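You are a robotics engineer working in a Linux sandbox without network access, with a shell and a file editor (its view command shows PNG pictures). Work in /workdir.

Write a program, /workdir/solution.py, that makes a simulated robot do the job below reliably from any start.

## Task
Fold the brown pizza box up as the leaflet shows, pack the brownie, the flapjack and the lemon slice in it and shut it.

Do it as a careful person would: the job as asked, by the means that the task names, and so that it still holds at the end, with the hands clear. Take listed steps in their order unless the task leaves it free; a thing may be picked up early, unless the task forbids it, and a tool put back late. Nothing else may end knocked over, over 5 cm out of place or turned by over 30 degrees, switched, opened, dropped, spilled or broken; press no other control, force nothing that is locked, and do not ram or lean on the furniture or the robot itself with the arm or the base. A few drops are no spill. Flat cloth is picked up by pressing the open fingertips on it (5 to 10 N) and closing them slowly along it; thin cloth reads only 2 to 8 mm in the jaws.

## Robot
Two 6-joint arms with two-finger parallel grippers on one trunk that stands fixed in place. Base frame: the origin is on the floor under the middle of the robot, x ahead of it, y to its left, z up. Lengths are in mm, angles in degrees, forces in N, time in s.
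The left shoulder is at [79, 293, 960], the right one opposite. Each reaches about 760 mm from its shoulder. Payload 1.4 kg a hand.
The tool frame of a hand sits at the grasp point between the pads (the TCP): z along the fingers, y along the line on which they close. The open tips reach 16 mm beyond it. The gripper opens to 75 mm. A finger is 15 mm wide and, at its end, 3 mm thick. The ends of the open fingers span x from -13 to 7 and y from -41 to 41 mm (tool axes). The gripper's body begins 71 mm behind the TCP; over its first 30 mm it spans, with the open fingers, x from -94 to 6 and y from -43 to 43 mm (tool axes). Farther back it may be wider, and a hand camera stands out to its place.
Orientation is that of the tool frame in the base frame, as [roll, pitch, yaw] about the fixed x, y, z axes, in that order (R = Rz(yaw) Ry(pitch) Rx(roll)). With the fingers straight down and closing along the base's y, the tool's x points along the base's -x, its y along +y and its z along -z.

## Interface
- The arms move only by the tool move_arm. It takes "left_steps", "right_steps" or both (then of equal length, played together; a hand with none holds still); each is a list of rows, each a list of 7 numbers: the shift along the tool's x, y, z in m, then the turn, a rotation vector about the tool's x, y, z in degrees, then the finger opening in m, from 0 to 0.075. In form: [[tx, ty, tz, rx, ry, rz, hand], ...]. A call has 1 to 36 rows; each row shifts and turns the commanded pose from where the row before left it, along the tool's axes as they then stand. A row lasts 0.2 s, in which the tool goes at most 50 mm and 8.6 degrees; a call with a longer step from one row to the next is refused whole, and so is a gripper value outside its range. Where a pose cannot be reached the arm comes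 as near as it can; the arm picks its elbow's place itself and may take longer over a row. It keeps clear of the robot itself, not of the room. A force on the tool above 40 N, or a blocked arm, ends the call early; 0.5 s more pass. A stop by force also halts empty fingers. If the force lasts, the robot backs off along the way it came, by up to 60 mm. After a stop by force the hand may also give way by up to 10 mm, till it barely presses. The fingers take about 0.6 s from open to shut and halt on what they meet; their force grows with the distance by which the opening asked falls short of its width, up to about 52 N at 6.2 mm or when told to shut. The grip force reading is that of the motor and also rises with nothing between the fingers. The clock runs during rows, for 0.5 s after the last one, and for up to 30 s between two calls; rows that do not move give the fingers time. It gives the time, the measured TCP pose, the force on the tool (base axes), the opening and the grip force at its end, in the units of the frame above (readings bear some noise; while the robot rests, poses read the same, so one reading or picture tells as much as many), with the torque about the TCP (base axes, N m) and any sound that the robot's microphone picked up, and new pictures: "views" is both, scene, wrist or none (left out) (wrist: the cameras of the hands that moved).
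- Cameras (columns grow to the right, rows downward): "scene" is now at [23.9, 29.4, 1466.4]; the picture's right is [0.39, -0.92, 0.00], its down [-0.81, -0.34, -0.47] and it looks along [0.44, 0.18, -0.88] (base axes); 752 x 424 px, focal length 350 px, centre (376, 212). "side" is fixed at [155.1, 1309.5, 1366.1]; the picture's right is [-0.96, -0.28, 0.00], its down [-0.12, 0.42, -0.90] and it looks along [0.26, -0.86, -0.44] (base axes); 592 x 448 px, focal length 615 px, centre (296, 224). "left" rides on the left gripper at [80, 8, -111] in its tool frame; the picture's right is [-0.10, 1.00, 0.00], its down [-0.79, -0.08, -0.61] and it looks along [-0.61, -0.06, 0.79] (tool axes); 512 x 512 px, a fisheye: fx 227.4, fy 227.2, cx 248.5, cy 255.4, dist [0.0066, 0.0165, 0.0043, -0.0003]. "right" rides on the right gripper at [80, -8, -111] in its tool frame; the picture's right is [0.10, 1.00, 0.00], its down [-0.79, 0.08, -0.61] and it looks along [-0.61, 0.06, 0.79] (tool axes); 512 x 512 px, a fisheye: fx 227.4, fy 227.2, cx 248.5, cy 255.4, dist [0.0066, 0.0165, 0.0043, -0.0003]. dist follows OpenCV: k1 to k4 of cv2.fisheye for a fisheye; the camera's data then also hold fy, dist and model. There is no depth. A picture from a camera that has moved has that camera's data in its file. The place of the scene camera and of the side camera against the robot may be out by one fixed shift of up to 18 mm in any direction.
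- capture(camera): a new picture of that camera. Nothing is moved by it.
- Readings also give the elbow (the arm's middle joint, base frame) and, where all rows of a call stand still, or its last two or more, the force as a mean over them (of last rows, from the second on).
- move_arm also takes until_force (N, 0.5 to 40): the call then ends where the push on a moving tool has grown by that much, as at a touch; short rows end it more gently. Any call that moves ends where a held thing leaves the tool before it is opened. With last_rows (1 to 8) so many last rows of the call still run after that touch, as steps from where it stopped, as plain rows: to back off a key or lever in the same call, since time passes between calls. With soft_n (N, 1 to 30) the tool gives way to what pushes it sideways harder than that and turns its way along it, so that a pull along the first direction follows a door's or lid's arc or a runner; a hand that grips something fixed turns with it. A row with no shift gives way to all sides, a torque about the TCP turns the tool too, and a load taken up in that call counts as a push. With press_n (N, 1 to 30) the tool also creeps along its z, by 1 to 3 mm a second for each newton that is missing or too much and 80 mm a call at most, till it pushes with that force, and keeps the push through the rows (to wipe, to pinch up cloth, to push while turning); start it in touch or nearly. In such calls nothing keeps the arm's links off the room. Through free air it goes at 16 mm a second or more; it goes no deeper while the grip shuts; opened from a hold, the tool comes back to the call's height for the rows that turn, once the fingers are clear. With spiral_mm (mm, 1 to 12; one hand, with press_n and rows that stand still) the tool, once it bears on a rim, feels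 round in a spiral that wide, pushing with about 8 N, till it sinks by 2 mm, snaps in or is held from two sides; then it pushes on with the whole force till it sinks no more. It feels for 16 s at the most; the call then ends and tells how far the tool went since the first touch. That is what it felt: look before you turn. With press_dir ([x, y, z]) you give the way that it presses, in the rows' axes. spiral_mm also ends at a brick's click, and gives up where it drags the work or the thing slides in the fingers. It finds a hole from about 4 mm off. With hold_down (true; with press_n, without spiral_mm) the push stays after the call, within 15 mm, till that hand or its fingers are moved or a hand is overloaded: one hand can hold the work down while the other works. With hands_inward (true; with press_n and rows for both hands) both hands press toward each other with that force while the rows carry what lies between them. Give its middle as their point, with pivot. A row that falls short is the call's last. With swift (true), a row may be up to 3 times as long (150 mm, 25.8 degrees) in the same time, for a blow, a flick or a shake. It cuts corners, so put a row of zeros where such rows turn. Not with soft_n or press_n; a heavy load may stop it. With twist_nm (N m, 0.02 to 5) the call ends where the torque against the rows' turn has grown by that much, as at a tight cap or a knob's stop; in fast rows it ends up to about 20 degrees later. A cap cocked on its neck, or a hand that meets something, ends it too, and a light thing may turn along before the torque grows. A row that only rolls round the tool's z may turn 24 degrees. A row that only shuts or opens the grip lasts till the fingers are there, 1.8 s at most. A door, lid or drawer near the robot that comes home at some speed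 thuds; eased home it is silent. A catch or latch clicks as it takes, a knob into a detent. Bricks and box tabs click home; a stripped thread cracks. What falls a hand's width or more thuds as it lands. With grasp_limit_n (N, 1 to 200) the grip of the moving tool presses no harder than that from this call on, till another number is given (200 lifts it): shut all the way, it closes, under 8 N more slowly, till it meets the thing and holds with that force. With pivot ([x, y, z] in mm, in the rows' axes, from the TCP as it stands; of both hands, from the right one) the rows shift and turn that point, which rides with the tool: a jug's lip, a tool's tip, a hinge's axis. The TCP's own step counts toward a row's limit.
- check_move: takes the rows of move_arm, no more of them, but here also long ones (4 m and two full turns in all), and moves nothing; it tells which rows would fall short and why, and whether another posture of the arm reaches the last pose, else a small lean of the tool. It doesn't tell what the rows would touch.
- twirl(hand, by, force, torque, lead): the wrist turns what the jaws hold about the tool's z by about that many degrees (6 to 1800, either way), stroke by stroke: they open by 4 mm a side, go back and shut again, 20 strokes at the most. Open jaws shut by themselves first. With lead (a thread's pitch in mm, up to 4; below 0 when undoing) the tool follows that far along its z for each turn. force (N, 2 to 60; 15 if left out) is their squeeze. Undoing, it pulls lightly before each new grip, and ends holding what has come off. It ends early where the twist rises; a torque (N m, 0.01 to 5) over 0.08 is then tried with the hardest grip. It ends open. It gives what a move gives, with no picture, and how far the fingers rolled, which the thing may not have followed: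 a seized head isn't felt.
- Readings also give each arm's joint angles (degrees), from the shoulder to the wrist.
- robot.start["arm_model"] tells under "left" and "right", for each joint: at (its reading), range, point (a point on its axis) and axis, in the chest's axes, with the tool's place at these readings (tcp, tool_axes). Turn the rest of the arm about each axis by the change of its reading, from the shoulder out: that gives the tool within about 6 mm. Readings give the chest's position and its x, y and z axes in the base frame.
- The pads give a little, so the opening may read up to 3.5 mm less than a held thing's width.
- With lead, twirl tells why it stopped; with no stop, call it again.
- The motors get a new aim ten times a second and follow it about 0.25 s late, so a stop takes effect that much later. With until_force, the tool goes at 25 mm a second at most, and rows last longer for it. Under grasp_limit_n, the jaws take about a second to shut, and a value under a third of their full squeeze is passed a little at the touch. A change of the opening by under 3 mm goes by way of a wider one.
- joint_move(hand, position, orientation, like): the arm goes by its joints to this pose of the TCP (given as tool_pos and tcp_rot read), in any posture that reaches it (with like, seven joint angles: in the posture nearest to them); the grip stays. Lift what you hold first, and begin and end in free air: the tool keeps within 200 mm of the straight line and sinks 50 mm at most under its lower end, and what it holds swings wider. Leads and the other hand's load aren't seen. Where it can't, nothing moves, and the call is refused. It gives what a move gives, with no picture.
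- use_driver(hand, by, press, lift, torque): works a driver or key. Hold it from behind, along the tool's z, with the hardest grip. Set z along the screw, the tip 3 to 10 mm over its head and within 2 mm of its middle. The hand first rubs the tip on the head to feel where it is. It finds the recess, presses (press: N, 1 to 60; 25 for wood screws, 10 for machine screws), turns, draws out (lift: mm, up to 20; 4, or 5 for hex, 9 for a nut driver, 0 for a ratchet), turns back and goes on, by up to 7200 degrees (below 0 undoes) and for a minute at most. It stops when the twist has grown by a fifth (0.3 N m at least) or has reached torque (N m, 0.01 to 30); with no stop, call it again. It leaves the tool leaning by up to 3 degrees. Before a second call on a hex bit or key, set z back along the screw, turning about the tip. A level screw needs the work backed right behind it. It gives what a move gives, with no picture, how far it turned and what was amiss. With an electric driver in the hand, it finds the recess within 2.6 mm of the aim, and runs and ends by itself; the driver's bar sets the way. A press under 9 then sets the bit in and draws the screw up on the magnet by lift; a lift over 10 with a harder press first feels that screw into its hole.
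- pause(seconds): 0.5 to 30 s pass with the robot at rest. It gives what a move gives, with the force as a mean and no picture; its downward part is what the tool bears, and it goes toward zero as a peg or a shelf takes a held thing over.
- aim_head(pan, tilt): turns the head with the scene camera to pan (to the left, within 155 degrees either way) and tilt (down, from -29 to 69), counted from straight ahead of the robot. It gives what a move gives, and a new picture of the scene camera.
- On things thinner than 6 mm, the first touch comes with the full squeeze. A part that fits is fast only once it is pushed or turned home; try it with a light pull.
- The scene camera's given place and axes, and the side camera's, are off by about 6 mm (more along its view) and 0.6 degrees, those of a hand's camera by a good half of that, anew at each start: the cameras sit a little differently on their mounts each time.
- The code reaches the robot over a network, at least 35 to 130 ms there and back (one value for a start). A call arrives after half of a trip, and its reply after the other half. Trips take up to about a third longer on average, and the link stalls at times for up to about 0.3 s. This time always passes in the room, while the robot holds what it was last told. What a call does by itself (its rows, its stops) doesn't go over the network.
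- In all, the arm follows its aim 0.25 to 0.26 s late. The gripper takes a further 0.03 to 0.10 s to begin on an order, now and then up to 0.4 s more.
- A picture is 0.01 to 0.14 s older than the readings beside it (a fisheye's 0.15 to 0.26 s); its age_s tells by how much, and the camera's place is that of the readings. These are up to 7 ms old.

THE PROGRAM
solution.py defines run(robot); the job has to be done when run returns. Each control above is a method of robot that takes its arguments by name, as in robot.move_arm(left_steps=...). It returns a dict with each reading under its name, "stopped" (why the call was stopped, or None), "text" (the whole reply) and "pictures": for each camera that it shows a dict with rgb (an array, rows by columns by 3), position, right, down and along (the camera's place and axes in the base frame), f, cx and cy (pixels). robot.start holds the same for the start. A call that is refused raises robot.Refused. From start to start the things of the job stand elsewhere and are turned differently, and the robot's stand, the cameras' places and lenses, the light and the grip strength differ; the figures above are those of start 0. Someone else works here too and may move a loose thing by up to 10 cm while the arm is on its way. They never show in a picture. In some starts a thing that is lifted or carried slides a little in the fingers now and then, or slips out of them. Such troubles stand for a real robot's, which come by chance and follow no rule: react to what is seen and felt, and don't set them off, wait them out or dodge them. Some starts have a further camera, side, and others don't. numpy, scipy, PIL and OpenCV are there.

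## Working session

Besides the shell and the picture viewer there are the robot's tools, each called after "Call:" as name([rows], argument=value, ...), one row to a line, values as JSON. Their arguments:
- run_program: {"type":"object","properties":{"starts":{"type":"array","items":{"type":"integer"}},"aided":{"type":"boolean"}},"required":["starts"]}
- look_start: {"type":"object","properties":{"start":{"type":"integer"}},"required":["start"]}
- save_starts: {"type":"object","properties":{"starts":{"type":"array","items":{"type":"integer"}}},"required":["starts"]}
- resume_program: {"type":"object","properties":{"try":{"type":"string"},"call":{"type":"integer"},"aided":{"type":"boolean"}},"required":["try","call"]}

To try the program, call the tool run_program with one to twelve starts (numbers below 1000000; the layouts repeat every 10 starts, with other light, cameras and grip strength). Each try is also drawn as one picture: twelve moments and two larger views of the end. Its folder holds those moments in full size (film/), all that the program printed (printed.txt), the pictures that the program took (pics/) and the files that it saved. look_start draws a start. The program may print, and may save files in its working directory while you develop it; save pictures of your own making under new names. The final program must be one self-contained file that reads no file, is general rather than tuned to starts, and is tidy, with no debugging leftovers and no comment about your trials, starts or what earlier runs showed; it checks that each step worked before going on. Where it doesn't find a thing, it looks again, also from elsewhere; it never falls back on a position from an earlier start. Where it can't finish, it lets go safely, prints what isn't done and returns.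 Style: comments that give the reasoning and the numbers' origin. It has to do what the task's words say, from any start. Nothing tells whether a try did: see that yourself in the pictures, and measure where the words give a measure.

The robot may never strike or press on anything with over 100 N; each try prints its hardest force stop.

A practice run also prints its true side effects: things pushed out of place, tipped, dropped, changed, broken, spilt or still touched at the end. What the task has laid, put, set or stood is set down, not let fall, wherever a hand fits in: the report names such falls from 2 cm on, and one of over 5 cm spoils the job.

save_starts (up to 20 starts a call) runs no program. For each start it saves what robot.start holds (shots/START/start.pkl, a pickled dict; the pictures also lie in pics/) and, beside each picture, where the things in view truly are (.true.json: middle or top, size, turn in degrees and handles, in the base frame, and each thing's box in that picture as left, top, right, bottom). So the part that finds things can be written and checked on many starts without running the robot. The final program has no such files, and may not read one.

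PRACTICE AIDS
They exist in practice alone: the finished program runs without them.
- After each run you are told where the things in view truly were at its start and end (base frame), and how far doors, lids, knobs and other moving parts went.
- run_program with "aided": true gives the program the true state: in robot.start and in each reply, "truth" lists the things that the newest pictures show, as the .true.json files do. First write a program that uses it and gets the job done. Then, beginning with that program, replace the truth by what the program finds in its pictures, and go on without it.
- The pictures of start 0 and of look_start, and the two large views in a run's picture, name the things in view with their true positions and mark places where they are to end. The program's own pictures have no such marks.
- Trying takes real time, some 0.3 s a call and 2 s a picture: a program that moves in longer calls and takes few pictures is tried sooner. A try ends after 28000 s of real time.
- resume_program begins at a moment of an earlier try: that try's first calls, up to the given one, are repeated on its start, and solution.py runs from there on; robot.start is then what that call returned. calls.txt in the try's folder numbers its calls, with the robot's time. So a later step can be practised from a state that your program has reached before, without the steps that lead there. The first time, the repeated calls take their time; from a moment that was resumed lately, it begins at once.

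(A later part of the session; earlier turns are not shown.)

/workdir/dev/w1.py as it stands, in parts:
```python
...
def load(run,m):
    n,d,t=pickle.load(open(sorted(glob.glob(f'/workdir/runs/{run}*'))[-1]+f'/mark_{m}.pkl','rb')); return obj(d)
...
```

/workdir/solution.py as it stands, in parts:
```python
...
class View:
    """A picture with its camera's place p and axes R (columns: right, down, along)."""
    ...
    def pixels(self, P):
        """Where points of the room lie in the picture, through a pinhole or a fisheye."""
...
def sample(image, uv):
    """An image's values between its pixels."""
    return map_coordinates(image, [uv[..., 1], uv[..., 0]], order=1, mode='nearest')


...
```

```bash
cd /workdir; cat dev/h_cake.py
```

```text
# ---------------------------------------------------------------- the cakes

GRASP = 8          # the fingers' ends above a cake's underside: the arm may be 4 mm off
LEAN = 10          # more, and the fingers' sloping backs would meet the far wall inside the box
OFF = 12           # for the same reason a cake is held so far from its middle, toward the camera
PACK_PLACE = (420, 15, 22)      # in the right hand's reach, with its front toward the cakes
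HANDY = (430, -200)             # where the right hand takes a cake most easily
# Where each cake is laid, from the box's middle toward the lid, and where it is then pushed to, so that there is
# room for the fingers beside the next. The box fills from the back, so no cake is carried over another.
SLOTS = ((36, 68), (-4, 26), (-38, -38))


def cake_axes(yaw):
    """Jaws across a cake whose length lies along `yaw`; the camera is at the end that `yaw` points from."""
    return frame(-UP, -heading(yaw)) @ turn((0, -LEAN, 0))


def cake_grip(place, yaw, z):
    """The tip's pose for holding a cake, z mm above the table."""
    return vec(*place[:2], TABLE + z) - OFF * heading(yaw), cake_axes(yaw)


def patch(place, length=CAKE[0], width=CAKE[1]):
    """A rectangle on the table."""
    return place[:2] + np.array(whole([(length / 2, -width / 2), (length / 2, width / 2)])) @ turn(UP * place[2])[:2, :2].T


def apart(a, b):
    """The gap between two convex patches of the table, each given by its points; below 0 if they overlap."""
    pairs = (ConvexHull(a).equations, b), (ConvexHull(b).equations, a)
    return max((points @ edges[:, :2].T + edges[:, 2]).min(0).max() for edges, points in pairs)


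def footprint(box):
    """The corners of all the box's panels, seen from above."""
    return np.concatenate(box.corners())[:, :2]


class Packer(Lidder):
    """Handles the cakes, all with the right hand."""
    taken = None       # the pose in which the right hand took the cake that it holds
    packed = ()        # the cakes that have been given a slot
    laid = ()          # those that have been set down in the box

    def grasp_yaw(self, x, y, yaw):
        """Of the two ways round to take a cake, the one that leaves more room, and that room: to the joints'
        limits, or from the hand's camera (110 mm behind the tip) to the robot's own stand."""
        def room(a):
            return min(x - (110 + OFF) * cosd(a) - 200, *(self.arms['right'].solve(*cake_grip((x, y), a, z))[1] for z in (5, 86)))
        best = max(yaw, yaw + 180, key=room)
        return best, room(best)

    def graspable(self, name, place=None, room=12, spare=0):
        """Whether the hand gets to a cake, and its open fingers down both sides of it. They span 76 mm at the
        height of a cake's top, and 100 mm at that of the box's walls."""
        place = self.cakes[name].place if place is None else place
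        yaw, joints = self.grasp_yaw(*place)
        if self.in_box(place):      # the jaws open 8 mm less there, and the fingers' sloping backs need 88 mm
            span, hand = 68, patch(vec(*(place + 30 * heading(yaw))[:2], yaw), 116, 90)
            clear = abs(self.box.local(np.c_[hand, np.full(4, TABLE)])[:, :2]).max() < BASE_W + 3
        else:
            span, clear = 76, self.box.angles['front'] < 80 or apart(patch(place, 44, 100), footprint(self.box)) > spare
        others = [patch(cake.place) for n, cake in self.cakes.items() if n != name]
        return clear and joints > room and all(apart(patch(place, 44, span), other) > spare for other in others)

    def cake_in(self, view, cake, within):
        """The cake as a picture shows it, if it lies within so many mm of where it is thought to be."""
        # A wall in the shade has the brownie's colour.
        walls = [self.box] if cake.floor == TABLE and self.box.angles['front'] > 80 else []
        seen, score = search(cake, view, vec(*within), np.arange(-90, 90, 10), walls)
        LOG('   cake', cake.name, '%.2f' % score)   #D
        # A cake in full view scores about 0.8, a brown drawing on the leaflet half that. In the box, a wall may hide half.
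        least = 0.5 if cake.floor == TABLE else 0.25
        return refine(seen, [view], {'place': (10, 10, 10)}, (4, 2, 1.5)) if score > least else None

    def find_cakes(self, *names):
        """Looks for cakes on the whole table: with the scene camera, then with the right hand's."""
        low, high = vec(self.edge, self.end), vec(780, 330)
        self.park('right')
        for spot in (None, (400, -200), (550, -150), (420, 0)):
            if spot:
                self.move(right=self.look_way('right', vec(*spot, TABLE + 200)), rest=2)
            view = self.hand_view('right') if spot else self.scene_view()
            found = {name: self.cake_in(view, Cake(name, *(low + high) / 2, 0), (high - low) / 2) for name in names}
            self.cakes.update({name: cake for name, cake in found.items() if cake})
            for c in found.values(): c and versus(self, 'found', c)   #D
            names = [name for name in names if not found[name]]
            if not names:
                return
        raise Failed('the %s is nowhere to be seen' % names[0])

    def hover(self, name, way_for):
        """Brings the right hand over a cake, and follows it if the hand's camera shows it elsewhere."""
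        for _ in range(3):
            cake = self.cakes[name]
            self.move(right=way_for(cake.place), rest=2)
            seen = self.cake_in(self.hand_view('right'), cake, (130, 130))
            if not seen:
                raise Failed('the %s is not where it was' % name)
            self.cakes[name] = seen
            versus(self, 'hover', seen)   #D
            if seen.distance(cake.place) < 20:
                break
        return self.cakes[name].place

    def draw(self, name, goal):
        """Presses on the top of a cake that the fingers do not get round, and draws it to where they do. It takes 6
        N, as the joints' friction can swallow half of that."""
        inside = self.in_box(self.cakes[name].place)

        def pose(p, first):
            return cake_axes(self.box.place[2]) if inside else hand_axes('right', p, self.least_lean('right', [first], 90), 0, 90)

        def over(place):
            p = vec(*place[:2], TABLE + 80)
            return Way(p, pose(p, p), 0, free=True)
        place, z = self.hover(name, over), self.cakes[name].floor + CAKE[2]
        points = np.linspace((*place[:2], z), (*goal[:2], z), 9)
        if inside:      # the fingers' sloping backs keep clear of the far wall
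            points -= max(self.in_box(place)[0] - 10, 0) * self.box.R[:, 0]
        axes = [pose(p, points[0] + 40 * UP) for p in points]
        points = [p + lowest(R) * UP for p, R in zip(points, axes)]
        self.move(right=Way(points[0] + 26 * UP, axes[0], speed=20))      # above a cake that stands on its side
        self.settle('right', within=2)
        self.move(right=[Way(points[0], axes[0], speed=4), Way(points[0], axes[0], push=-6 * UP)])
        where(self, 'right', 'pressed')   #D
        self.move(right=[Way(p, R, push=6 * (0.4 * unit(p - o) - UP), speed=15) for p, o, R in zip(points[1:], points, axes[1:])])
        where(self, 'right', 'drawn')   #D
        self.move(right=[Way(points[-1], axes[-1]), Way(points[-1] + 70 * UP, axes[-1])])

    def lift(self, name):
        """Takes a cake across its width and lifts it. It is soft, so the grip is only 12 N."""
        def over(place, z=86, **more):
            p, R = cake_grip(place, self.grasp_yaw(*place)[0], z + was.floor - TABLE)
            return Way(p, R, 56 if self.in_box(place) else 64, **more)
        arm, was = self.arms['right'], self.cakes[name]
        place = self.hover(name, lambda place: over(place, free=True))
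        if was.distance(place) > 25 and not self.graspable(name):
            raise Failed('the %s has been moved to where the fingers do not get round it' % name)
        self.move(right=[over(place, 60), over(place, 36)])
        self.settle('right', within=2)
        # A last look from just above it, as someone may have moved it while the hand came down.
        seen = self.cake_in(self.hand_view('right'), self.cakes[name], (110, 110))
        if seen: versus(self, 'low', seen)   #D
        if seen and seen.distance(place) > 15:
            raise Failed('the %s has been moved' % name)
        self.move(right=[over(place, GRASP + 6, speed=12), over(place, GRASP, speed=3)])
        if self.miss('right')[2] > 8:
            raise Failed('a finger has landed on the %s' % name)
        self.settle('right', within=1.5)
        where(self, 'right', 'round')   #D
        self.play({'right': [(arm.told, 0.0)]}, rest=6, grasp_limit_n=12)
        fingers(self, 'right', 'cake')   #D
        self.taken = arm.aim
        if abs(arm.opening - CAKE[2]) < 4:
            self.lay_flat()
            raise Failed('the %s stood on its side' % name)
        if not 35 < arm.opening < 44:
            raise Failed('the fingers did not get the %s across its width' % name)
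        p, R = self.taken
        self.move(right=[Way(p + 12 * UP, R, speed=6), Way(p + 80 * UP, R, speed=22)], rest=2, carrying=True)

    def lay_flat(self):
        """Tips over the cake between the fingers by a push near its top, toward the middle of the box if it
        lies in there, or else away from the box. The jaws open wide enough for it to go down between them."""
        (p, R), self.taken = self.taken, None
        across = R[:, 1] * np.sign(R[:, 1] @ (p - self.box.at(0, 0, 0))) * (-1 if self.in_box(p) else 1)
        self.release('right', Way(p, R, 64), grasp_limit_n=200)
        self.move(right=[Way(p + 22 * UP, R, speed=8), Way(p + 22 * UP + 45 * across, R, speed=4)])

    def bring_over(self, p, R):
        """Carries a cake at a height where it clears the box's walls (58 mm) by 2 cm."""
        induce_drop(self, p, R)   #D
        self.move(right=Way((*p[:2], TABLE + 88), R, speed=30, free=True), rest=2, carrying=True)
        self.settle('right', within=2)

    def set_down(self, p, R):
        """Lowers the held cake till it bears on what is under it, and only then opens the fingers."""
        self.move(right=[Way(p + 7 * UP, R, speed=12), Way(p, R, speed=3), Way(p, R, push=-1.2 * UP)], carrying=True)
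        fingers(self, 'right', 'laid')   #D
        if self.miss('right')[2] > 11:      # half a cake's height
            raise Failed('something lies under the cake')
        self.let_go()

    def let_go(self):
        """Opens the fingers just enough to come free, since a wall or another cake may be near."""
        arm = self.arms['right']
        self.play({'right': [(arm.told, max(50.0, arm.opening + 5))]}, rest=3, grasp_limit_n=200)
        self.taken = None
        self.move(right=Way(arm.aim[0] + 30 * UP, arm.aim[1], speed=12))

    def put_down(self):
        """A cake that is still in the fingers goes back to where it was taken from."""
        arm = self.arms['right']
        if self.taken and 35 < arm.opening < 44:
            p, R = arm.pose()
            self.move(right=Way((*p[:2], TABLE + 88), R, speed=15))
            self.bring_over(*self.taken)
            self.set_down(*self.taken)
        elif self.taken:
            self.let_go()
        super().put_down()

    def free_spot(self, name, keep_out, drawn):
        """A place for a cake where the fingers get round it, as near the table's corner as can be, so
        that there is room for the next. One that is drawn keeps its turn, needs a free way, and gets
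        12 mm to spare, as it lags the fingers."""
        cake = self.cakes[name]
        others = [c.place for n, c in self.cakes.items() if n != name]
        spots = [vec(x, y, yaw) for x in np.arange(self.edge + 35, 560, 10) for y in np.arange(-290, -140, 10)
                 for yaw in ([cake.place[2]] if drawn else (90, 0))]
        for spot in sorted(spots, key=lambda s: cake.distance(s) if drawn else s[0] + 0.5 * abs(s[1] + 230) - s[2] / 3):
            ground = patch(spot)
            way = np.r_[ground, patch(cake.place)]
            if ((ground.min(0) > (self.edge + 10, self.end + 6)).all() and apart(ground, keep_out) > (0 if drawn else 15)
                    and all(apart(patch(spot, 104, 68), patch(other, 104, 68)) > 0 for other in others)
                    and not (drawn and any(apart(way, other) < min(4, apart(way[4:], other) - 2) for other in map(patch, others)))
                    and self.graspable(name, spot, *((22, 12) if drawn else (15, 0)))):
                return spot

    def shift(self, name, spot):
        """Sets a cake down elsewhere on the table."""
        self.lift(name)
        p, R = cake_grip(spot, self.grasp_yaw(*spot)[0], GRASP)
        self.bring_over(p, R)
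        self.set_down(p, R)

    def clear_cakes(self):
        """Moves any cake aside that lies where the box will be slid and folded."""
        places = np.linspace(self.sides_place(), np.add(EARS_PLACE, (0, -15, 0)), 4)
        keep_out = np.concatenate([footprint(Box(*place)) for place in places])
        self.park(*HANDS)
        for _ in range(9):
            self.find_cakes(*CAKES)
            names = [n for n, cake in self.cakes.items() if apart(patch(cake.place), keep_out) < 6]
            names.sort(key=lambda n: self.cakes[n].place[0])
            plans = [(n, not self.graspable(n), self.free_spot(n, keep_out, not self.graspable(n))) for n in names]
            plans = [plan for plan in plans if plan[2] is not None]
            LOG('clear', names, plans)   #D
            if not plans:
                return
            name, far, spot = plans[0]
            if self.attempt('moving the %s aside' % name, lambda: (self.draw if far else self.shift)(name, spot)):
                self.withdraw()

    def in_box(self, place):
        """A cake's place in the box's frame, or None if it lies outside."""
        x, y, _ = self.box.local(vec(*place[:2], TABLE))
        return (x, y) if self.box.angles['front'] > 80 and max(abs(x), abs(y)) < BASE_W else None

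    def lay(self, name, y):
        """Puts the held cake across the box. A last look tells whether it has slid along the fingers, or the box has moved."""
        for _ in range(3):
            box = self.box
            self.bring_over(box.at(-22, y, 0), cake_axes(box.place[2]))
            view, (p, R) = self.hand_view('right'), self.arms['right'].pose()
            self.box = self.seen_in(view)
            if self.box.distance(box.place) < 15:
                break
        # The cake's end is where its colour stops, on a line from the fingers toward the camera.
        along = np.arange(10, 100)
        own = sample(view.coloured(name), view.pixels(p - GRASP * UP + along[:, None] * unit(R[:, 0] * (1, 1, 0))))
        slid = along[np.cumsum(2 * own - 1).argmax()] - CAKE[0] / 2
        LOG('   slid', slid)   #D
        if abs(slid + OFF) > 22:
            raise Failed('the %s has slid in the fingers' % name)
        # Beyond x = -12 the fingers' sloping backs would meet the far wall.
        p, R = self.box.at(min(slid - 4, -12), y, FACE + GRASP), cake_axes(self.box.place[2])
        self.move(right=Way(p + 62 * UP, R, speed=10), carrying=True)
        self.settle('right', within=3)
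        self.set_down(p, R)
        self.cakes[name] = Cake(name, *(p - slid * self.box.R[:, 0])[:2], self.box.place[2], TABLE + CARD)
        self.laid += (name,)

    def shove(self, name, slot):
        """The open fingers need room beside a cake, so the last of its way toward the back wall is a push."""
        (x, y), R = self.in_box(self.cakes[name].place), cake_axes(self.box.place[2])

        def way(y, z, **more):
            return Way(self.box.at(min(x, -12), y, FACE + z), R, **more)
        if self.arms['right'].aim[0][2] > TABLE + 60:
            self.move(right=way(y - 34, 80, gap=0, free=True))
        # The shut fingers come down 14 mm from the cake's side, and touch it 24 mm from its middle.
        self.move(right=[way(y - 34, 38, gap=0), way(y - 34, 9, speed=12), way(slot - 24, 9, speed=5),
                         way(slot - 42, 9), way(slot - 42, 38)])

    def look_for(self, name):
        """Looks into the box for a cake and for those before it; then round the table, if it is not there."""
        before, view = self.box, self.look(hand='right')
        for n in self.packed:
            seen = self.cake_in(view, Cake(n, *self.box.place, TABLE + CARD), (76, 76))
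            if seen:
                self.cakes[n] = seen
                versus(self, 'inside', seen)   #D
            elif n != name:      # hidden behind a wall; it goes where the box goes
                x, y, yaw = self.cakes[n].place
                p = self.box.at(*before.local(vec(x, y, TABLE)))
                self.cakes[n].place = vec(*p[:2], yaw + self.box.place[2] - before.place[2])
        if not (seen and self.in_box(seen.place)):
            self.find_cakes(name, *(n for n in CAKES if n not in self.packed))

    def in_the_way(self, name):
        """Whether the lid's wings or its flap, which come down 85 mm from the middle, would land on a cake."""
        corners = self.box.local(np.c_[patch(self.cakes[name].place), np.full(4, TABLE)])
        return abs(corners[:, 0]).max() > 82 or corners[:, 1].min() < -84

    def pack_one(self, name, y, slot):
        """Lays a cake in the box at y and pushes it to its slot. Each round does what the last look shows to be
        missing."""
        draws = []

        def inside():
            return self.in_box(self.cakes[name].place)

        def placed():
            """One that has slipped into the box is taken up and laid properly, unless the fingers get no room for that."""
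            return inside() and (name in self.laid or len(draws) > 2 and not self.graspable(name))

        def short():
            return slot > y and inside()[1] < slot - 12

        def step():
            if not placed() and self.graspable(name):
                self.lift(name)
                self.lay(name, y)
            elif not inside():
                spot = self.free_spot(name, footprint(self.box), True)
                return self.draw(name, HANDY if spot is None else spot)
            elif not placed() or self.in_the_way(name):
                draws.append(name)
                return self.draw(name, self.box.at(-10, min(y, 0), 0))
            if short():
                self.shove(name, slot)
            self.move(right=Way(self.arms['right'].aim[0] + 50 * UP, self.arms['right'].aim[1]))

        def done():
            return placed() and not short() and not self.in_the_way(name)
        self.insist('packing the ' + name, done, step, lambda: self.look_for(name), 9)

    def pack(self):
        """Brings the open box near the cakes, and packs them one by one."""
        def step():
            self.take_wall()
            self.carry(*PACK_PLACE)
            self.leave_wall()
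            self.park(*HANDS)
        self.insist('bringing the box to the cakes', lambda: self.box.distance(PACK_PLACE) < 30, step,
                    lambda: self.look(hand='right'))
        self.find_cakes(*(n for n in CAKES if n not in self.packed))
        mark(self, 'M')   #D
        for k, slot in enumerate(SLOTS):
            if k == len(self.packed):      # the nearest goes first, which makes room for drawing the far ones in
                self.packed += (min((n for n in CAKES if n not in self.packed),
                                    key=lambda n: (not self.graspable(n), np.hypot(*(self.cakes[n].place[:2] - HANDY)))),)
            self.pack_one(self.packed[k], *slot)
        mark(self, 'M1')   #D
```

```bash
cd /workdir; cat /tmp/sv.py; echo ------; cat /tmp/tp.py; echo -----; grep -n "def least_lean" -A22 dev/*.py; grep -n "def hand_axes" -A16 dev/*.py; grep -n "def lowest" -A8 dev/*.py; cat runs/085_start42451/printed.txt; cat runs/085_start86895/printed.txt; ls runs/085_start86895/pics | tail -40
```

```text
import sys, json, copy, glob, importlib.util, numpy as np, cv2
spec=importlib.util.spec_from_file_location('S',sys.argv[1]); S=importlib.util.module_from_spec(spec); spec.loader.exec_module(S)
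d=sys.argv[2]
def pic(n):
    j=json.load(open(f'{d}/pics/{n}.json')); j['rgb']=cv2.imread(f'{d}/pics/{n}.png')[...,::-1]; return j
v=S.View(pic('004_scene'))
b,score=S.search(S.Box(480,150,0),v,S.vec(220,320),np.arange(-60,61,5))
print('scene',b.place,score)
b=S.refine(b,[v],{'place':(20,20,10)},(4,2,1.5)); print(b.place)
for n in ('023_scene','042_scene'):
    v=S.View(pic(n)); b2,score=S.search(S.Box(480,150,0),v,S.vec(220,320),np.arange(-60,61,5)); b2=S.refine(b2,[v],{'place':(20,20,10)},(4,2,1.5)); print(n,b2.place,score,b2.distance(b.place))
for n in ('006_left','009_left','011_left','015_right','018_right','020_right'):
    view=S.View(pic(n))
    s,sc=S.search(b,view,S.vec(75,75),np.arange(-12,13,3))
    for blank in (b,s):
        seen=copy.copy(view)
        info=S.fit_camera(seen,blank,20,6,(22,14,8,5,3))
        h,c=S.agreement(blank,[seen])
        print(n,blank.place.round(1),round(sc,2),info is not None,round(h),c,round(h/c,2),(seen.p-view.p).round(1),S.turn_of(seen.R@view.R.T).round(1))
------
import sys, json, copy, glob, importlib.util, numpy as np, cv2
spec=importlib.util.spec_from_file_location('S',sys.argv[1]); S=importlib.util.module_from_spec(spec); spec.loader.exec_module(S)
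from scipy.spatial.transform import Rotation
def tool(view,hand):
    s=1 if hand=='left' else -1
    M=Rotation.from_matrix(np.c_[[-.10*s,1,0],[-.79,-.08*s,-.61],[-.61,-.06*s,.79]]).as_matrix()
    R=view.R@M.T
    return view.p-R@np.array([80,8*s,-111.]),R
def pic(f):
    j=json.load(open(f[:-4]+'.json')); j['rgb']=cv2.imread(f)[...,::-1]; return j
if __name__=='__main__':
  for d in sys.argv[2:]:
    tiles=[]
    for f in sorted(glob.glob(d+'/pics/0[012]*_[lr]*.png'))[2:8]:
        hand='left' if 'left' in f else 'right'
        view=S.View(pic(f)); p,R=tool(view,hand)
        out=[]
        for s in (-1,1):
            guess=view.pixels(p+R@S.vec(7,s*39,16))
            u,v=np.meshgrid(np.arange(-14,14,.25),np.arange(-14,14,.25))
            grey=S.sample(view.rgb[...,0],np.stack([u+guess[0],v+guess[1]],-1))
            dark,light=np.percentile(grey,3),np.median(grey[:40])
            shape=grey<(dark+light)/2
            label=cv2.connectedComponents(shape.astype(np.uint8))[1]
            top=None
            if shape[-1].any():
                sh=label==np.bincount(label[-1][shape[-1]]).argmax(); top=np.nonzero(sh.any(1))[0][0]
            out.append((guess.round(1),round(dark),round(light),top))
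            tiles.append(np.uint8(np.clip(grey*1.5,0,255)))
        print(f[-14:],out,S.tip_offset(view,p,R,75))
    cv2.imwrite('/workdir/tmp/a.png',np.hstack(tiles))
-----
dev/f_fold.py:44:    def least_lean(self, hand, points, roll=0.0, aside=0.0):
dev/f_fold.py-45-        """The least lean from the shoulder at which a hand gets to all the points with room to spare."""
dev/f_fold.py-46-        for lean in np.arange(0, 61, 2.0):
dev/f_fold.py-47-            if all(self.arms[hand].solve(p, hand_axes(hand, p, lean, aside, roll))[1] > 14 for p in points):
dev/f_fold.py-48-                return lean
dev/f_fold.py-49-        raise Failed('the %s hand cannot reach %s' % (hand, np.round(points[0])))
dev/f_fold.py-50-
dev/f_fold.py-51-    def slide(self, goal):
dev/f_fold.py-52-        """Both hands press on the card with 8 N and draw the box to a place. The pads grip card better than card
dev/f_fold.py-53-        grips the table; the drag, 0.45 of the press, is added to the push so that the soft arms keep up."""
dev/f_fold.py-54-        start, press = self.box.place, 8.0
dev/f_fold.py-55-        goal = goal + np.clip(0.25 * (goal - start), -5, 5)      # the box lags the soft arms by up to 5 mm
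dev/f_fold.py-56-        boxes = [Box(*place) for place in np.linspace(start, goal, int(self.box.distance(goal) / 8) + 2)]
dev/f_fold.py-57-        hover, come, drag, leave = {}, {}, {}, {}
dev/f_fold.py-58-        # The farther apart the hands, the better they turn it: the right one is on the front flap while that lies flat.
dev/f_fold.py-59-        near = (-40, -170) if self.box.angles['front'] + self.curl() < 15 else (-25, -55)
dev/f_fold.py-60-        for hand, spot in (('left', (8, 128, FACE)), ('right', (*near, FACE))):
dev/f_fold.py-61-            points = [b.at(*spot) for b in boxes]
dev/f_fold.py-62-            lean = self.least_lean(hand, [p + 80 * UP for p in points])
dev/f_fold.py-63-            axes = [hand_axes(hand, p, lean) for p in points]
dev/f_fold.py-64-            points = [p + lowest(R) * UP for p, R in zip(points, axes)]
dev/f_fold.py-65-            hover[hand] = Way(points[0] + 80 * UP, axes[0], 0, free=True)
dev/f_fold.py-66-            come[hand] = [Way(points[0] + 8 * UP, axes[0], speed=20), Way(points[0], axes[0], speed=4),
dev/d_job0.py:15:def hand_axes(hand, p, out=0.0, aside=0.0, roll=0.0):
dev/d_job0.py-16-    """Fingers down at p, leaning away from the shoulder by `out`, to the left by `aside`, and rolled."""
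dev/d_job0.py-17-    e = outward(hand, p)
dev/d_job0.py-18-    z = np.tan(np.radians(out)) * e + np.tan(np.radians(aside)) * np.cross(UP, e) - UP
dev/d_job0.py-19-    return frame(z, -e) @ turn(UP * roll)
dev/d_job0.py-20-
dev/d_job0.py-21-
dev/d_job0.py-22-# Postures for the survey, spread over those of the work: the tip's place from the blank's middle
dev/d_job0.py-23-# (ahead, toward the hand's own side, up), then the hand's lean, lean aside and roll.
dev/d_job0.py-24-POSTURES = ((-60, 60, 150, 5, 0, 0), (-20, -10, 100, 30, -20, 50), (-40, 100, 110, 10, 20, -50),
dev/d_job0.py-25-            (0, 0, 200, 5, 0, 0), (20, 40, 90, 35, 20, 0), (-80, 20, 90, -5, -15, -20), (-50, -30, 120, 25, 10, 60))
dev/d_job0.py-26-
dev/d_job0.py-27-
dev/d_job0.py-28-class Eyes(Body):
dev/d_job0.py-29-    """Adds the cameras, and what they have shown."""
dev/d_job0.py-30-
dev/d_job0.py-31-    def __init__(self, robot):
dev/f_fold.py:16:def lowest(R, gap=0.0):
dev/f_fold.py-17-    """How far the lowest corner of the fingers' ends lies below their middle."""
dev/f_fold.py-18-    return max(-(R @ vec(x, y, 0))[2] for x in (-6, 7) for y in (-gap / 2 - 3, gap / 2 + 3))
dev/f_fold.py-19-
dev/f_fold.py-20-
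dev/f_fold.py-21-class Flap:
dev/f_fold.py-22-    """Poses of shut fingers at the free edge of a flap that swings up about a crease of the base."""
dev/f_fold.py-23-
dev/f_fold.py-24-    def __init__(self, box, name, length, along, flip, pitch=0.0):
packing the lemon slice: the right hand cannot reach [ 779. -244.  820.]
packing the lemon slice: the right hand cannot reach [ 779. -244.  820.]
packing the lemon slice: the right hand cannot reach [ 779. -244.  820.]
packing the lemon slice: the right hand cannot reach [ 779. -244.  820.]
packing the lemon slice: the right hand cannot reach [ 779. -244.  820.]
packing the lemon slice: the right hand cannot reach [ 779. -244.  820.]
packing the lemon slice: the right hand cannot reach [ 779. -244.  820.]
packing the lemon slice: the right hand cannot reach [ 779. -244.  820.]
pack the cakes: packing the lemon slice did not work
Not done: pack the cakes; shut the lid
packing the lemon slice: a move was cut short: stopped in row 8 (right hand): the held thing left the tool; the commanded pose is now the measured one
checking on packing the lemon slice: the lemon slice is nowhere to be seen
pack the cakes: the lemon slice is nowhere to be seen
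Not done: pack the cakes; shut the lid
379_left.json
379_left.png
392_left.json
392_left.png
395_left.json
395_left.png
411_left.json
411_left.png
414_left.json
414_left.png
428_left.json
428_left.png
434_right.json
434_right.png
437_scene.json
437_scene.png
439_right.json
439_right.png
444_right.json
444_right.png
454_right.json
454_right.png
457_scene.json
457_scene.png
459_right.json
459_right.png
461_right.json
461_right.png
463_right.json
463_right.png
466_right.json
466_right.png
469_scene.json
469_scene.png
471_right.json
471_right.png
473_right.json
473_right.png
475_right.json
475_right.png
```

```bash
cd /workdir; cat dev/a_core.py
```

```text
"""Folds the flat pizza box as its leaflet shows, packs the three cakes in it and shuts it.

The order is the leaflet's: sides up, ears in, front wall up and rolled over till its tabs click, back wall and
lid up, the lid's wings and flap in; then the cakes go in and the lid is shut. Three things shape the program.

The arms are soft and read some degrees wrong. So each hand first looks at the flat blank, whose shape is known,
from several postures, which gives that arm's faults (Eyes.survey). A force is made by ordering the joints past
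a pose by as much as they give under it (Arm.order).

The card springs back. A crease is elastic for about 11 degrees, then yields at about 245 N mm, and comes back
by about 55 degrees when it is let go. A flap that is to stand square is therefore bent to about 150 degrees and
held there for 8 to 10 s. The force on a flap is that moment over the fingers' distance from the crease.

Things may slip or be moved. After each step a model of the box with all its creases is fitted to a new picture,
and the step is done again until the picture shows that it has worked (Eyes.insist).

Lengths are in mm, angles in degrees, forces in N. The box is light, so it is slid to where each fold can be
reached. Those places (x, y, yaw), and the hands' leans there, follow from the arms' geometry: they leave the
joints room to their limits, and the hands room to each other.
"""
import copy
import re

import cv2
import numpy as np
from scipy.ndimage import gaussian_filter, map_coordinates
from scipy.optimize import least_squares
from scipy.spatial import ConvexHull
from scipy.spatial.transform import Rotation

HANDS = ('left', 'right')
SIDE = {'left': 1.0, 'right': -1.0}
UP = np.array([0.0, 0.0, 1.0])
TABLE = 740.0      # the height of the table's top


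class Failed(Exception):
    """A step did not work. The hands draw back, and a look decides what is done next."""


# ---------------------------------------------------------------- geometry

def vec(*a):
    return np.array(a, float)


def unit(v):
    v = np.asarray(v, float)
    return v / np.linalg.norm(v)


def turn(v):
    """Rotation matrix of a rotation vector in degrees."""
    return cv2.Rodrigues(np.radians(np.asarray(v, float)))[0]


def turn_of(R):
    """Rotation vector, in degrees, of a rotation matrix."""
    return np.degrees(Rotation.from_matrix(R).as_rotvec())


def cosd(a):
    return np.cos(np.radians(a))


def sind(a):
    return np.sin(np.radians(a))


def frame(z, x):
    """Tool axes with the fingers along z and the camera as near to x as can be."""
    z = unit(z)
    x = unit(np.asarray(x, float) - z * np.dot(x, z))
    return np.c_[x, np.cross(z, x), z]


# The arm's links, from arm_model with all joints turned back to zero.
RANGE = np.array([[-148, 173], [-88, 118], [2, 175], [-88, 88], [2, 178], [-118, 118]], float)
UPPER, FORE, KINK = 264.0, np.hypot(60, 245), np.degrees(np.arctan2(60, 245))


def links(hand, q):
    """Points on the six joint axes, the axes, and the TCP's pose, for a faultless arm."""
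    s = SIDE[hand]
    steps = [(60, 300 * s, 960), (20, 0, 0), (0, 0, 264), (-60, 0, 245), (0, 0, 74), (0, 0, 0)]
    axes = [(0, 0, -s), (0, 1, 0), (0, 1, 0), (0, 1, 0), (-s, 0, 0), (0, 1, 0)]
    p, R, P, A = np.zeros(3), np.eye(3), [], []
    for step, axis, angle in zip(steps, axes, q):
        p = p + R @ step
        P.append(p)
        A.append(R @ axis)
        R = R @ turn(np.multiply(axis, angle))
    return (np.array(P), np.array(A), p + R @ (44, -166.3 * s, 0),
            R @ np.array([[1, 0, 0], [0, 0, -s], [0, s, 0]]))


def joints_for(hand, p, R):
    """Elbow-up joint angles for a TCP pose, and the room left to the nearest limit in degrees.
    The last 12 mm of the reach are not used: with a straight elbow, friction reads as 40 N."""
    s, x, z = SIDE[hand], R[:, 0], R[:, 2]
    w = p - 166.3 * z - 44 * x - (60, 300 * s, 960)
    swing = np.arctan2(w[1], w[0])
    out = vec(np.cos(swing), np.sin(swing), 0)
    pitch = np.arctan2(z @ out, z[2]) % (2 * np.pi)
    r, h = w @ out - 20 - 74 * np.sin(pitch), w[2] - 74 * np.cos(pitch)
    bend = np.arccos(np.clip((r * r + h * h - UPPER ** 2 - FORE ** 2) / (2 * UPPER * FORE), -1, 1))
    lean = np.arctan2(r, h) - np.arctan2(FORE * np.sin(bend), UPPER + FORE * np.cos(bend))
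    x0 = np.cos(pitch) * out - np.sin(pitch) * UP
    q = np.degrees([-s * swing, lean, bend, pitch - lean - bend,
                    np.arccos(np.clip(s * (z[0] * out[1] - z[1] * out[0]), -1, 1)),
                    -s * np.arctan2(np.cross(x0, x) @ z, x0 @ x)]) + vec(0, 0, KINK, -KINK, 0, 0)
    return q, min((q - RANGE[:, 0]).min(), (RANGE[:, 1] - q).min(), (UPPER + FORE - np.hypot(r, h) - 12) / 1.5)


# ---------------------------------------------------------------- the arms

TIP = vec(0, 0, 16)                                # middle of the fingers' ends, from the TCP
PLAY = vec(0.17, 0.0, 0.0, 0.13, 0.22, 0.26)       # half the gears' backlash, as the hand cameras measure it
STIFF = np.radians(vec(80, 80, 80, 10, 10, 10))    # N m a degree, from the joints' lag under a known force
BASE_MIDDLE = vec(400, 0, 800)                     # a base's tilt is counted about the middle of the work


class Arm:
    """One arm: how it differs from a faultless one, its friction, and what it was last told.

    All poses outside this class are true poses of the fingers' ends ("the tip")."""

    def __init__(self, hand, reading):
        self.hand = hand
        self.fault = np.zeros(18)      # joint zeros (6), shift and turn of the base (6) and of the camera (6)
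        self.fingers = np.zeros(3)     # where the camera sees the tip, against where it should be
        self.drag = np.array([[0.4, 1.2, 1.1, 0.8, 0.7, 0.6]] * 2)   # lag by friction, down and up; see learn_drag
        self.way = np.zeros(6)         # the way that each joint last went
        self.gap = 75.0
        self.read(reading)
        self.told = self.q.copy()      # the last joint order
        self.aim = self.pose()         # the pose that it was meant to bring about,
        self.aim_q = self.q.copy()     # that pose's joint angles,
        self.push = np.zeros(6)        # and the force and torque that the tip was to exert there

    def read(self, reading):
        """The pose reads finer than the joint angles, so the joints are taken from it."""
        R = Rotation.from_euler('xyz', reading[self.hand + '_tcp_rot'], degrees=True).as_matrix()
        self.q = joints_for(self.hand, vec(*reading[self.hand + '_tool_pos']), R)[0]
        self.force = vec(*reading.get(self.hand + '_mean force', reading[self.hand + '_contact_force']))
        self.opening = reading[self.hand + '_finger_gap']

    def mount(self, q, way, fault):
        """True pose of the tool frame that the camera's data refer to."""
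        _, _, p, R = links(self.hand, q + fault[:6] - PLAY * way)
        B = turn(fault[9:12])
        p, R = B @ (p - BASE_MIDDLE) + BASE_MIDDLE + fault[6:9], B @ R
        return p + R @ fault[12:15], R @ turn(fault[15:18])

    def pose(self, q=None):
        """True pose of the tip, now or at the given joint readings."""
        p, R = self.mount(self.q if q is None else q, self.way, self.fault)
        return p + R @ (TIP + self.fingers), R

    def solve(self, p, R):
        """Joint readings (backlash aside) that bring the tip to a pose, and the room left."""
        f = self.fault
        Rf = R @ turn(f[15:18]).T
        pf = p - R @ (TIP + self.fingers) - Rf @ f[12:15]
        B = turn(f[9:12])
        q, room = joints_for(self.hand, B.T @ (pf - f[6:9] - BASE_MIDDLE) + BASE_MIDDLE, B.T @ Rf)
        q = q - f[:6]
        return q, min(room, (q - RANGE[:, 0]).min(), (RANGE[:, 1] - q).min())

    def order(self, p, R, push):
        """The joint order that brings the tip to a pose: past it by each joint's friction,
        and by the give of the soft joints under the force that the tip is to exert."""
        q, room = self.solve(p, R)
        if room < 0:
            raise Failed('the %s hand cannot reach %s' % (self.hand, np.round(p)))
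        step = q - self.aim_q
        self.way = np.clip(self.way + step / 0.12, -1, 1)
        self.aim, self.aim_q, self.push = (p, R), q, push
        P, A, tcp, axes = links(self.hand, q)
        give = (np.cross(A, (tcp + axes @ TIP - P) / 1000) @ push[:3] + A @ push[3:]) / STIFF
        q = q + self.way * (PLAY + np.where(self.way > 0, self.drag[1], self.drag[0]))
        # An arm counts as blocked once it stays about 110 mm behind its order.
        for share in np.arange(1, 0, -0.03):
            if np.linalg.norm(links(self.hand, q + share * give)[2] - tcp) < 100:
                break
        return q + share * give

    def force_for(self, shift):
        """The change of push that would move the tip so far, were it free."""
        P, A, tcp, axes = links(self.hand, self.q)
        J = np.cross(A, tcp + axes @ TIP - P)
        return np.linalg.solve(J.T @ (J * np.radians(1 / STIFF)[:, None]) / 1000, shift)

    def rows_to(self, q, gap):
        """Takes a new joint order. Returns the tool's shift and turn from the last one, and the opening."""
        _, _, p0, R0 = links(self.hand, self.told)
        _, _, p1, R1 = links(self.hand, q)
        spin = turn_of(R0.T @ R1)
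        self.told, self.gap = q, gap
        return R0.T @ (p1 - p0), spin, gap


def cut_rows(shift, spin, gap, n):
    """A shift and a turn as n equal rows. Each row counts in the axes that the one before has left."""
    return [[*(turn(spin * i / n).T @ shift / n / 1000), *(spin / n), gap / 1000] for i in range(n)]


class Way:
    """A pose on a hand's way, with the fingers' opening if that is to change. speed is in mm a row; push is the force
    that the tip is to exert, and twist the torque (N m). The tip goes there in a straight line or, if `free`, by
    turning each joint evenly."""

    def __init__(self, p, R, gap=None, speed=35.0, push=(0, 0, 0), twist=(0, 0, 0), free=False):
        self.p, self.R, self.gap, self.speed, self.free = vec(*p), R, gap, speed, free
        self.push = np.r_[push, twist]


class Body:
    """Moves the hands along ways given in true coordinates."""

    def __init__(self, robot):
        self.robot = robot
        self.last = robot.start
        self.arms = {h: Arm(h, robot.start) for h in HANDS}
        self.heard = ''      # all that the microphone has picked up
        self.mishaps = Failed, robot.Refused, ValueError      # the last is what a fit makes of a useless picture

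    def call(self, name, **args):
        """Calls one of the robot's controls, and takes in its readings and sounds."""
        reply = getattr(self.robot, name)(**args)
        if 'left_tool_pos' in reply:
            self.last = reply
            for arm in self.arms.values():
                arm.read(reply)
        self.heard += ' '.join(line for line in reply['text'].split('\n') if 'sound' in line or 'hear' in line)
        return reply

    def orders(self, hand, ways):
        """Cuts ways into joint orders, one a row, each with its opening."""
        arm, out = self.arms[hand], []
        gap = arm.gap
        for w in ways:
            (p0, R0), push0, gap0 = arm.aim, arm.push, gap
            gap = gap if w.gap is None else w.gap
            spin = turn_of(R0.T @ w.R)
            # Besides its way, a row may bring up to 7 degrees, 3 N and 25 mm of opening, which the soft arm follows.
            n = int(np.ceil(max(np.linalg.norm(w.p - p0) / w.speed, np.linalg.norm(spin) / min(7.0, 2.5 + w.speed / 4),
                                np.linalg.norm((w.push - push0) * (1, 1, 1, 5, 5, 5)) / 3.0, abs(gap - gap0) / 25.0, 1)))
            q0, q1 = arm.aim_q, arm.solve(w.p, w.R)[0]
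            for t in np.arange(1, n + 1) / n:
                p, R = p0 + (w.p - p0) * t, R0 @ turn(spin * t)
                if w.free and t < 1:
                    p, R = arm.pose(q0 + (q1 - q0) * t + PLAY * arm.way)
                out.append((arm.order(p, R, push0 + (w.push - push0) * t), gap0 + (gap - gap0) * t))
        return out

    def play(self, orders, rest=1, carrying=False, **options):
        """Sends joint orders as rows, both hands in step, and `rest` more rows that stand still. A stop is a failure;
        so is a thing that leaves the fingers, if it is being carried."""
        count, done = max(len(o) for o in orders.values()) + rest, 0
        while done < count:
            rows, owner = {h: [] for h in orders}, []
            while done < count and len(owner) < 30:
                legs = {h: self.arms[h].rows_to(*o[min(done, len(o) - 1)]) for h, o in orders.items()}
                # A row may be 50 mm and 8.6 degrees long, and a call has 36 rows at most.
                n = max(int(max(np.linalg.norm(s) / 49.0, np.linalg.norm(r) / 8.4)) + 1 for s, r, _ in legs.values())
                for h in orders:
                    rows[h] += cut_rows(*legs[h], n)
                owner += [done] * n
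                done += 1
            reply = self.call('move_arm', **{h + '_steps': r for h, r in rows.items()}, **options)
            why = reply['stopped'] or ''.join(line for line in reply['text'].split('\n') if 'out of reach' in line)
            if not why:
                continue
            if reply['stopped']:      # a stop lets both arms go slack
                orders = {h: orders.get(h, [(arm.told, arm.gap)]) for h, arm in self.arms.items()}
            for h in orders:
                self.arms[h].told = self.arms[h].q.copy()
            if 'held thing' in why and not carrying:
                # Card that touches both fingers counts as held; its coming free is no mishap.
                row = re.search(r'row (\d+)', why)
                done = min(owner[min(int(row[1]), len(owner)) - 1] if row else done, count - 1)
                continue
            for h in orders:
                arm = self.arms[h]
                arm.aim, arm.aim_q, arm.push = arm.pose(), arm.q.copy(), np.zeros(6)
            raise Failed('a move was cut short: ' + why)

    def move(self, rest=1, left=None, right=None, **options):
        """Moves one hand or both along a way, or a list of ways."""
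        ways = {h: w if isinstance(w, list) else [w] for h, w in zip(HANDS, (left, right)) if w}
        self.play({h: self.orders(h, w) for h, w in ways.items()}, rest, **options)

    def release(self, hand, way, **options):
        """Opens the fingers and waits till they read so: a hand that rose sooner would take the work along."""
        for _ in range(3):
            self.move(**{hand: way}, rest=3, **options)
            if self.arms[hand].opening > way.gap - 8:
                return
        raise Failed('the %s fingers do not open' % hand)

    def miss(self, hand):
        """How far the tip lies from where it should be."""
        arm = self.arms[hand]
        return arm.pose()[0] - arm.aim[0]

    def settle(self, *hands, within=1.0):
        """In free air: nudges each joint that has stuck short of its aim, or slid past it."""
        for _ in range(3):
            orders = {}
            for h in hands:
                arm = self.arms[h]
                if np.linalg.norm(self.miss(h)) < within:
                    continue
                left = arm.aim_q + PLAY * arm.way - arm.q
                q = arm.told.copy()
                for j in np.nonzero(abs(left) > 0.06)[0]:
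                    s = np.sign(left[j])
                    if (arm.told[j] - arm.q[j]) * s > 0.6 * arm.drag[int(s > 0), j]:
                        q[j] += left[j]
                    else:
                        q[j] = arm.aim_q[j] + s * (PLAY[j] + 0.9 * arm.drag[int(s > 0), j])
                    arm.way[j] = s
                orders[h] = [(q, arm.gap)]
            if not orders:
                return
            before = {h: self.arms[h].q.copy() for h in orders}
            LOG('      settle', *[self.miss(h) for h in orders])   #D
            self.play(orders, rest=2)      # the soft arm swings for about 0.4 s after a step
            for h in orders:
                self.learn_drag(h, before[h], 0.08)

    def learn_drag(self, hand, before, least):
        """A joint that has just crept toward its order lags it by exactly its friction."""
        arm = self.arms[hand]
        for j in range(6):
            s = np.sign(arm.q[j] - before[j])
            lag = (arm.told[j] - arm.q[j]) * s
            if abs(arm.q[j] - before[j]) > least and s == arm.way[j] and 0 < lag < 2.5:
                arm.drag[int(s > 0), j] += 0.35 * (lag - arm.drag[int(s > 0), j])
```

```bash
cd /workdir; cat > /tmp/hu.py <<'E'
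import sys, json, importlib.util, numpy as np, cv2
spec=importlib.util.spec_from_file_location('S',sys.argv[1]); S=importlib.util.module_from_spec(spec); spec.loader.exec_module(S)
def pic(f):
    j=json.load(open(f+'.json')); j['rgb']=cv2.imread(f+'.png')[...,::-1]; return j
d='runs/085_start86895/pics/'
tiles=[]
for n in ('439_right','444_right','457_scene','459_right','461_right','463_right','466_right','469_scene','471_right','473_right','475_right'):
    v=S.View(pic(d+n))
    P=np.array([[473+a,-203+b,762.] for a in (-8,0,8) for b in (-8,0,8)])
    uv=v.pixels(P)
    print(n, uv[4].round(), [round(float(np.median(S.sample(v.hue[...,k],uv))),2) for k in (0,1)], round(float(np.median(S.sample(v.blue,uv))),2))
    im=cv2.imread(d+n+'.png'); u,w=uv[4].astype(int)
    im=cv2.copyMakeBorder(im,100,100,100,100,0)
    tiles.append(cv2.resize(im[w:w+200,u:u+200],(300,300)))
tiles.append(tiles[0]*0)
cv2.imwrite('tmp/a.png',np.vstack([np.hstack(tiles[i:i+4]) for i in (0,4,8)]))
E
python3 /tmp/hu.py solution.py
```

```text
439_right [264. 200.] [0.06, 0.02] -0.66
444_right [277. 252.] [0.05, 0.02] -0.6
457_scene [480. 223.] [0.66, 0.18] -0.55
459_right [230. 181.] [0.7, 0.19] -0.74
461_right [230.  70.] [0.69, 0.19] -0.68
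463_right [103.  85.] [0.69, 0.18] -0.68
466_right [109.  81.] [0.68, 0.19] -0.71
469_scene [480. 223.] [0.66, 0.18] -0.55
471_right [231. 181.] [0.69, 0.2] -0.76
473_right [231.  69.] [0.69, 0.19] -0.68
475_right [102.  82.] [0.68, 0.18] -0.67
```

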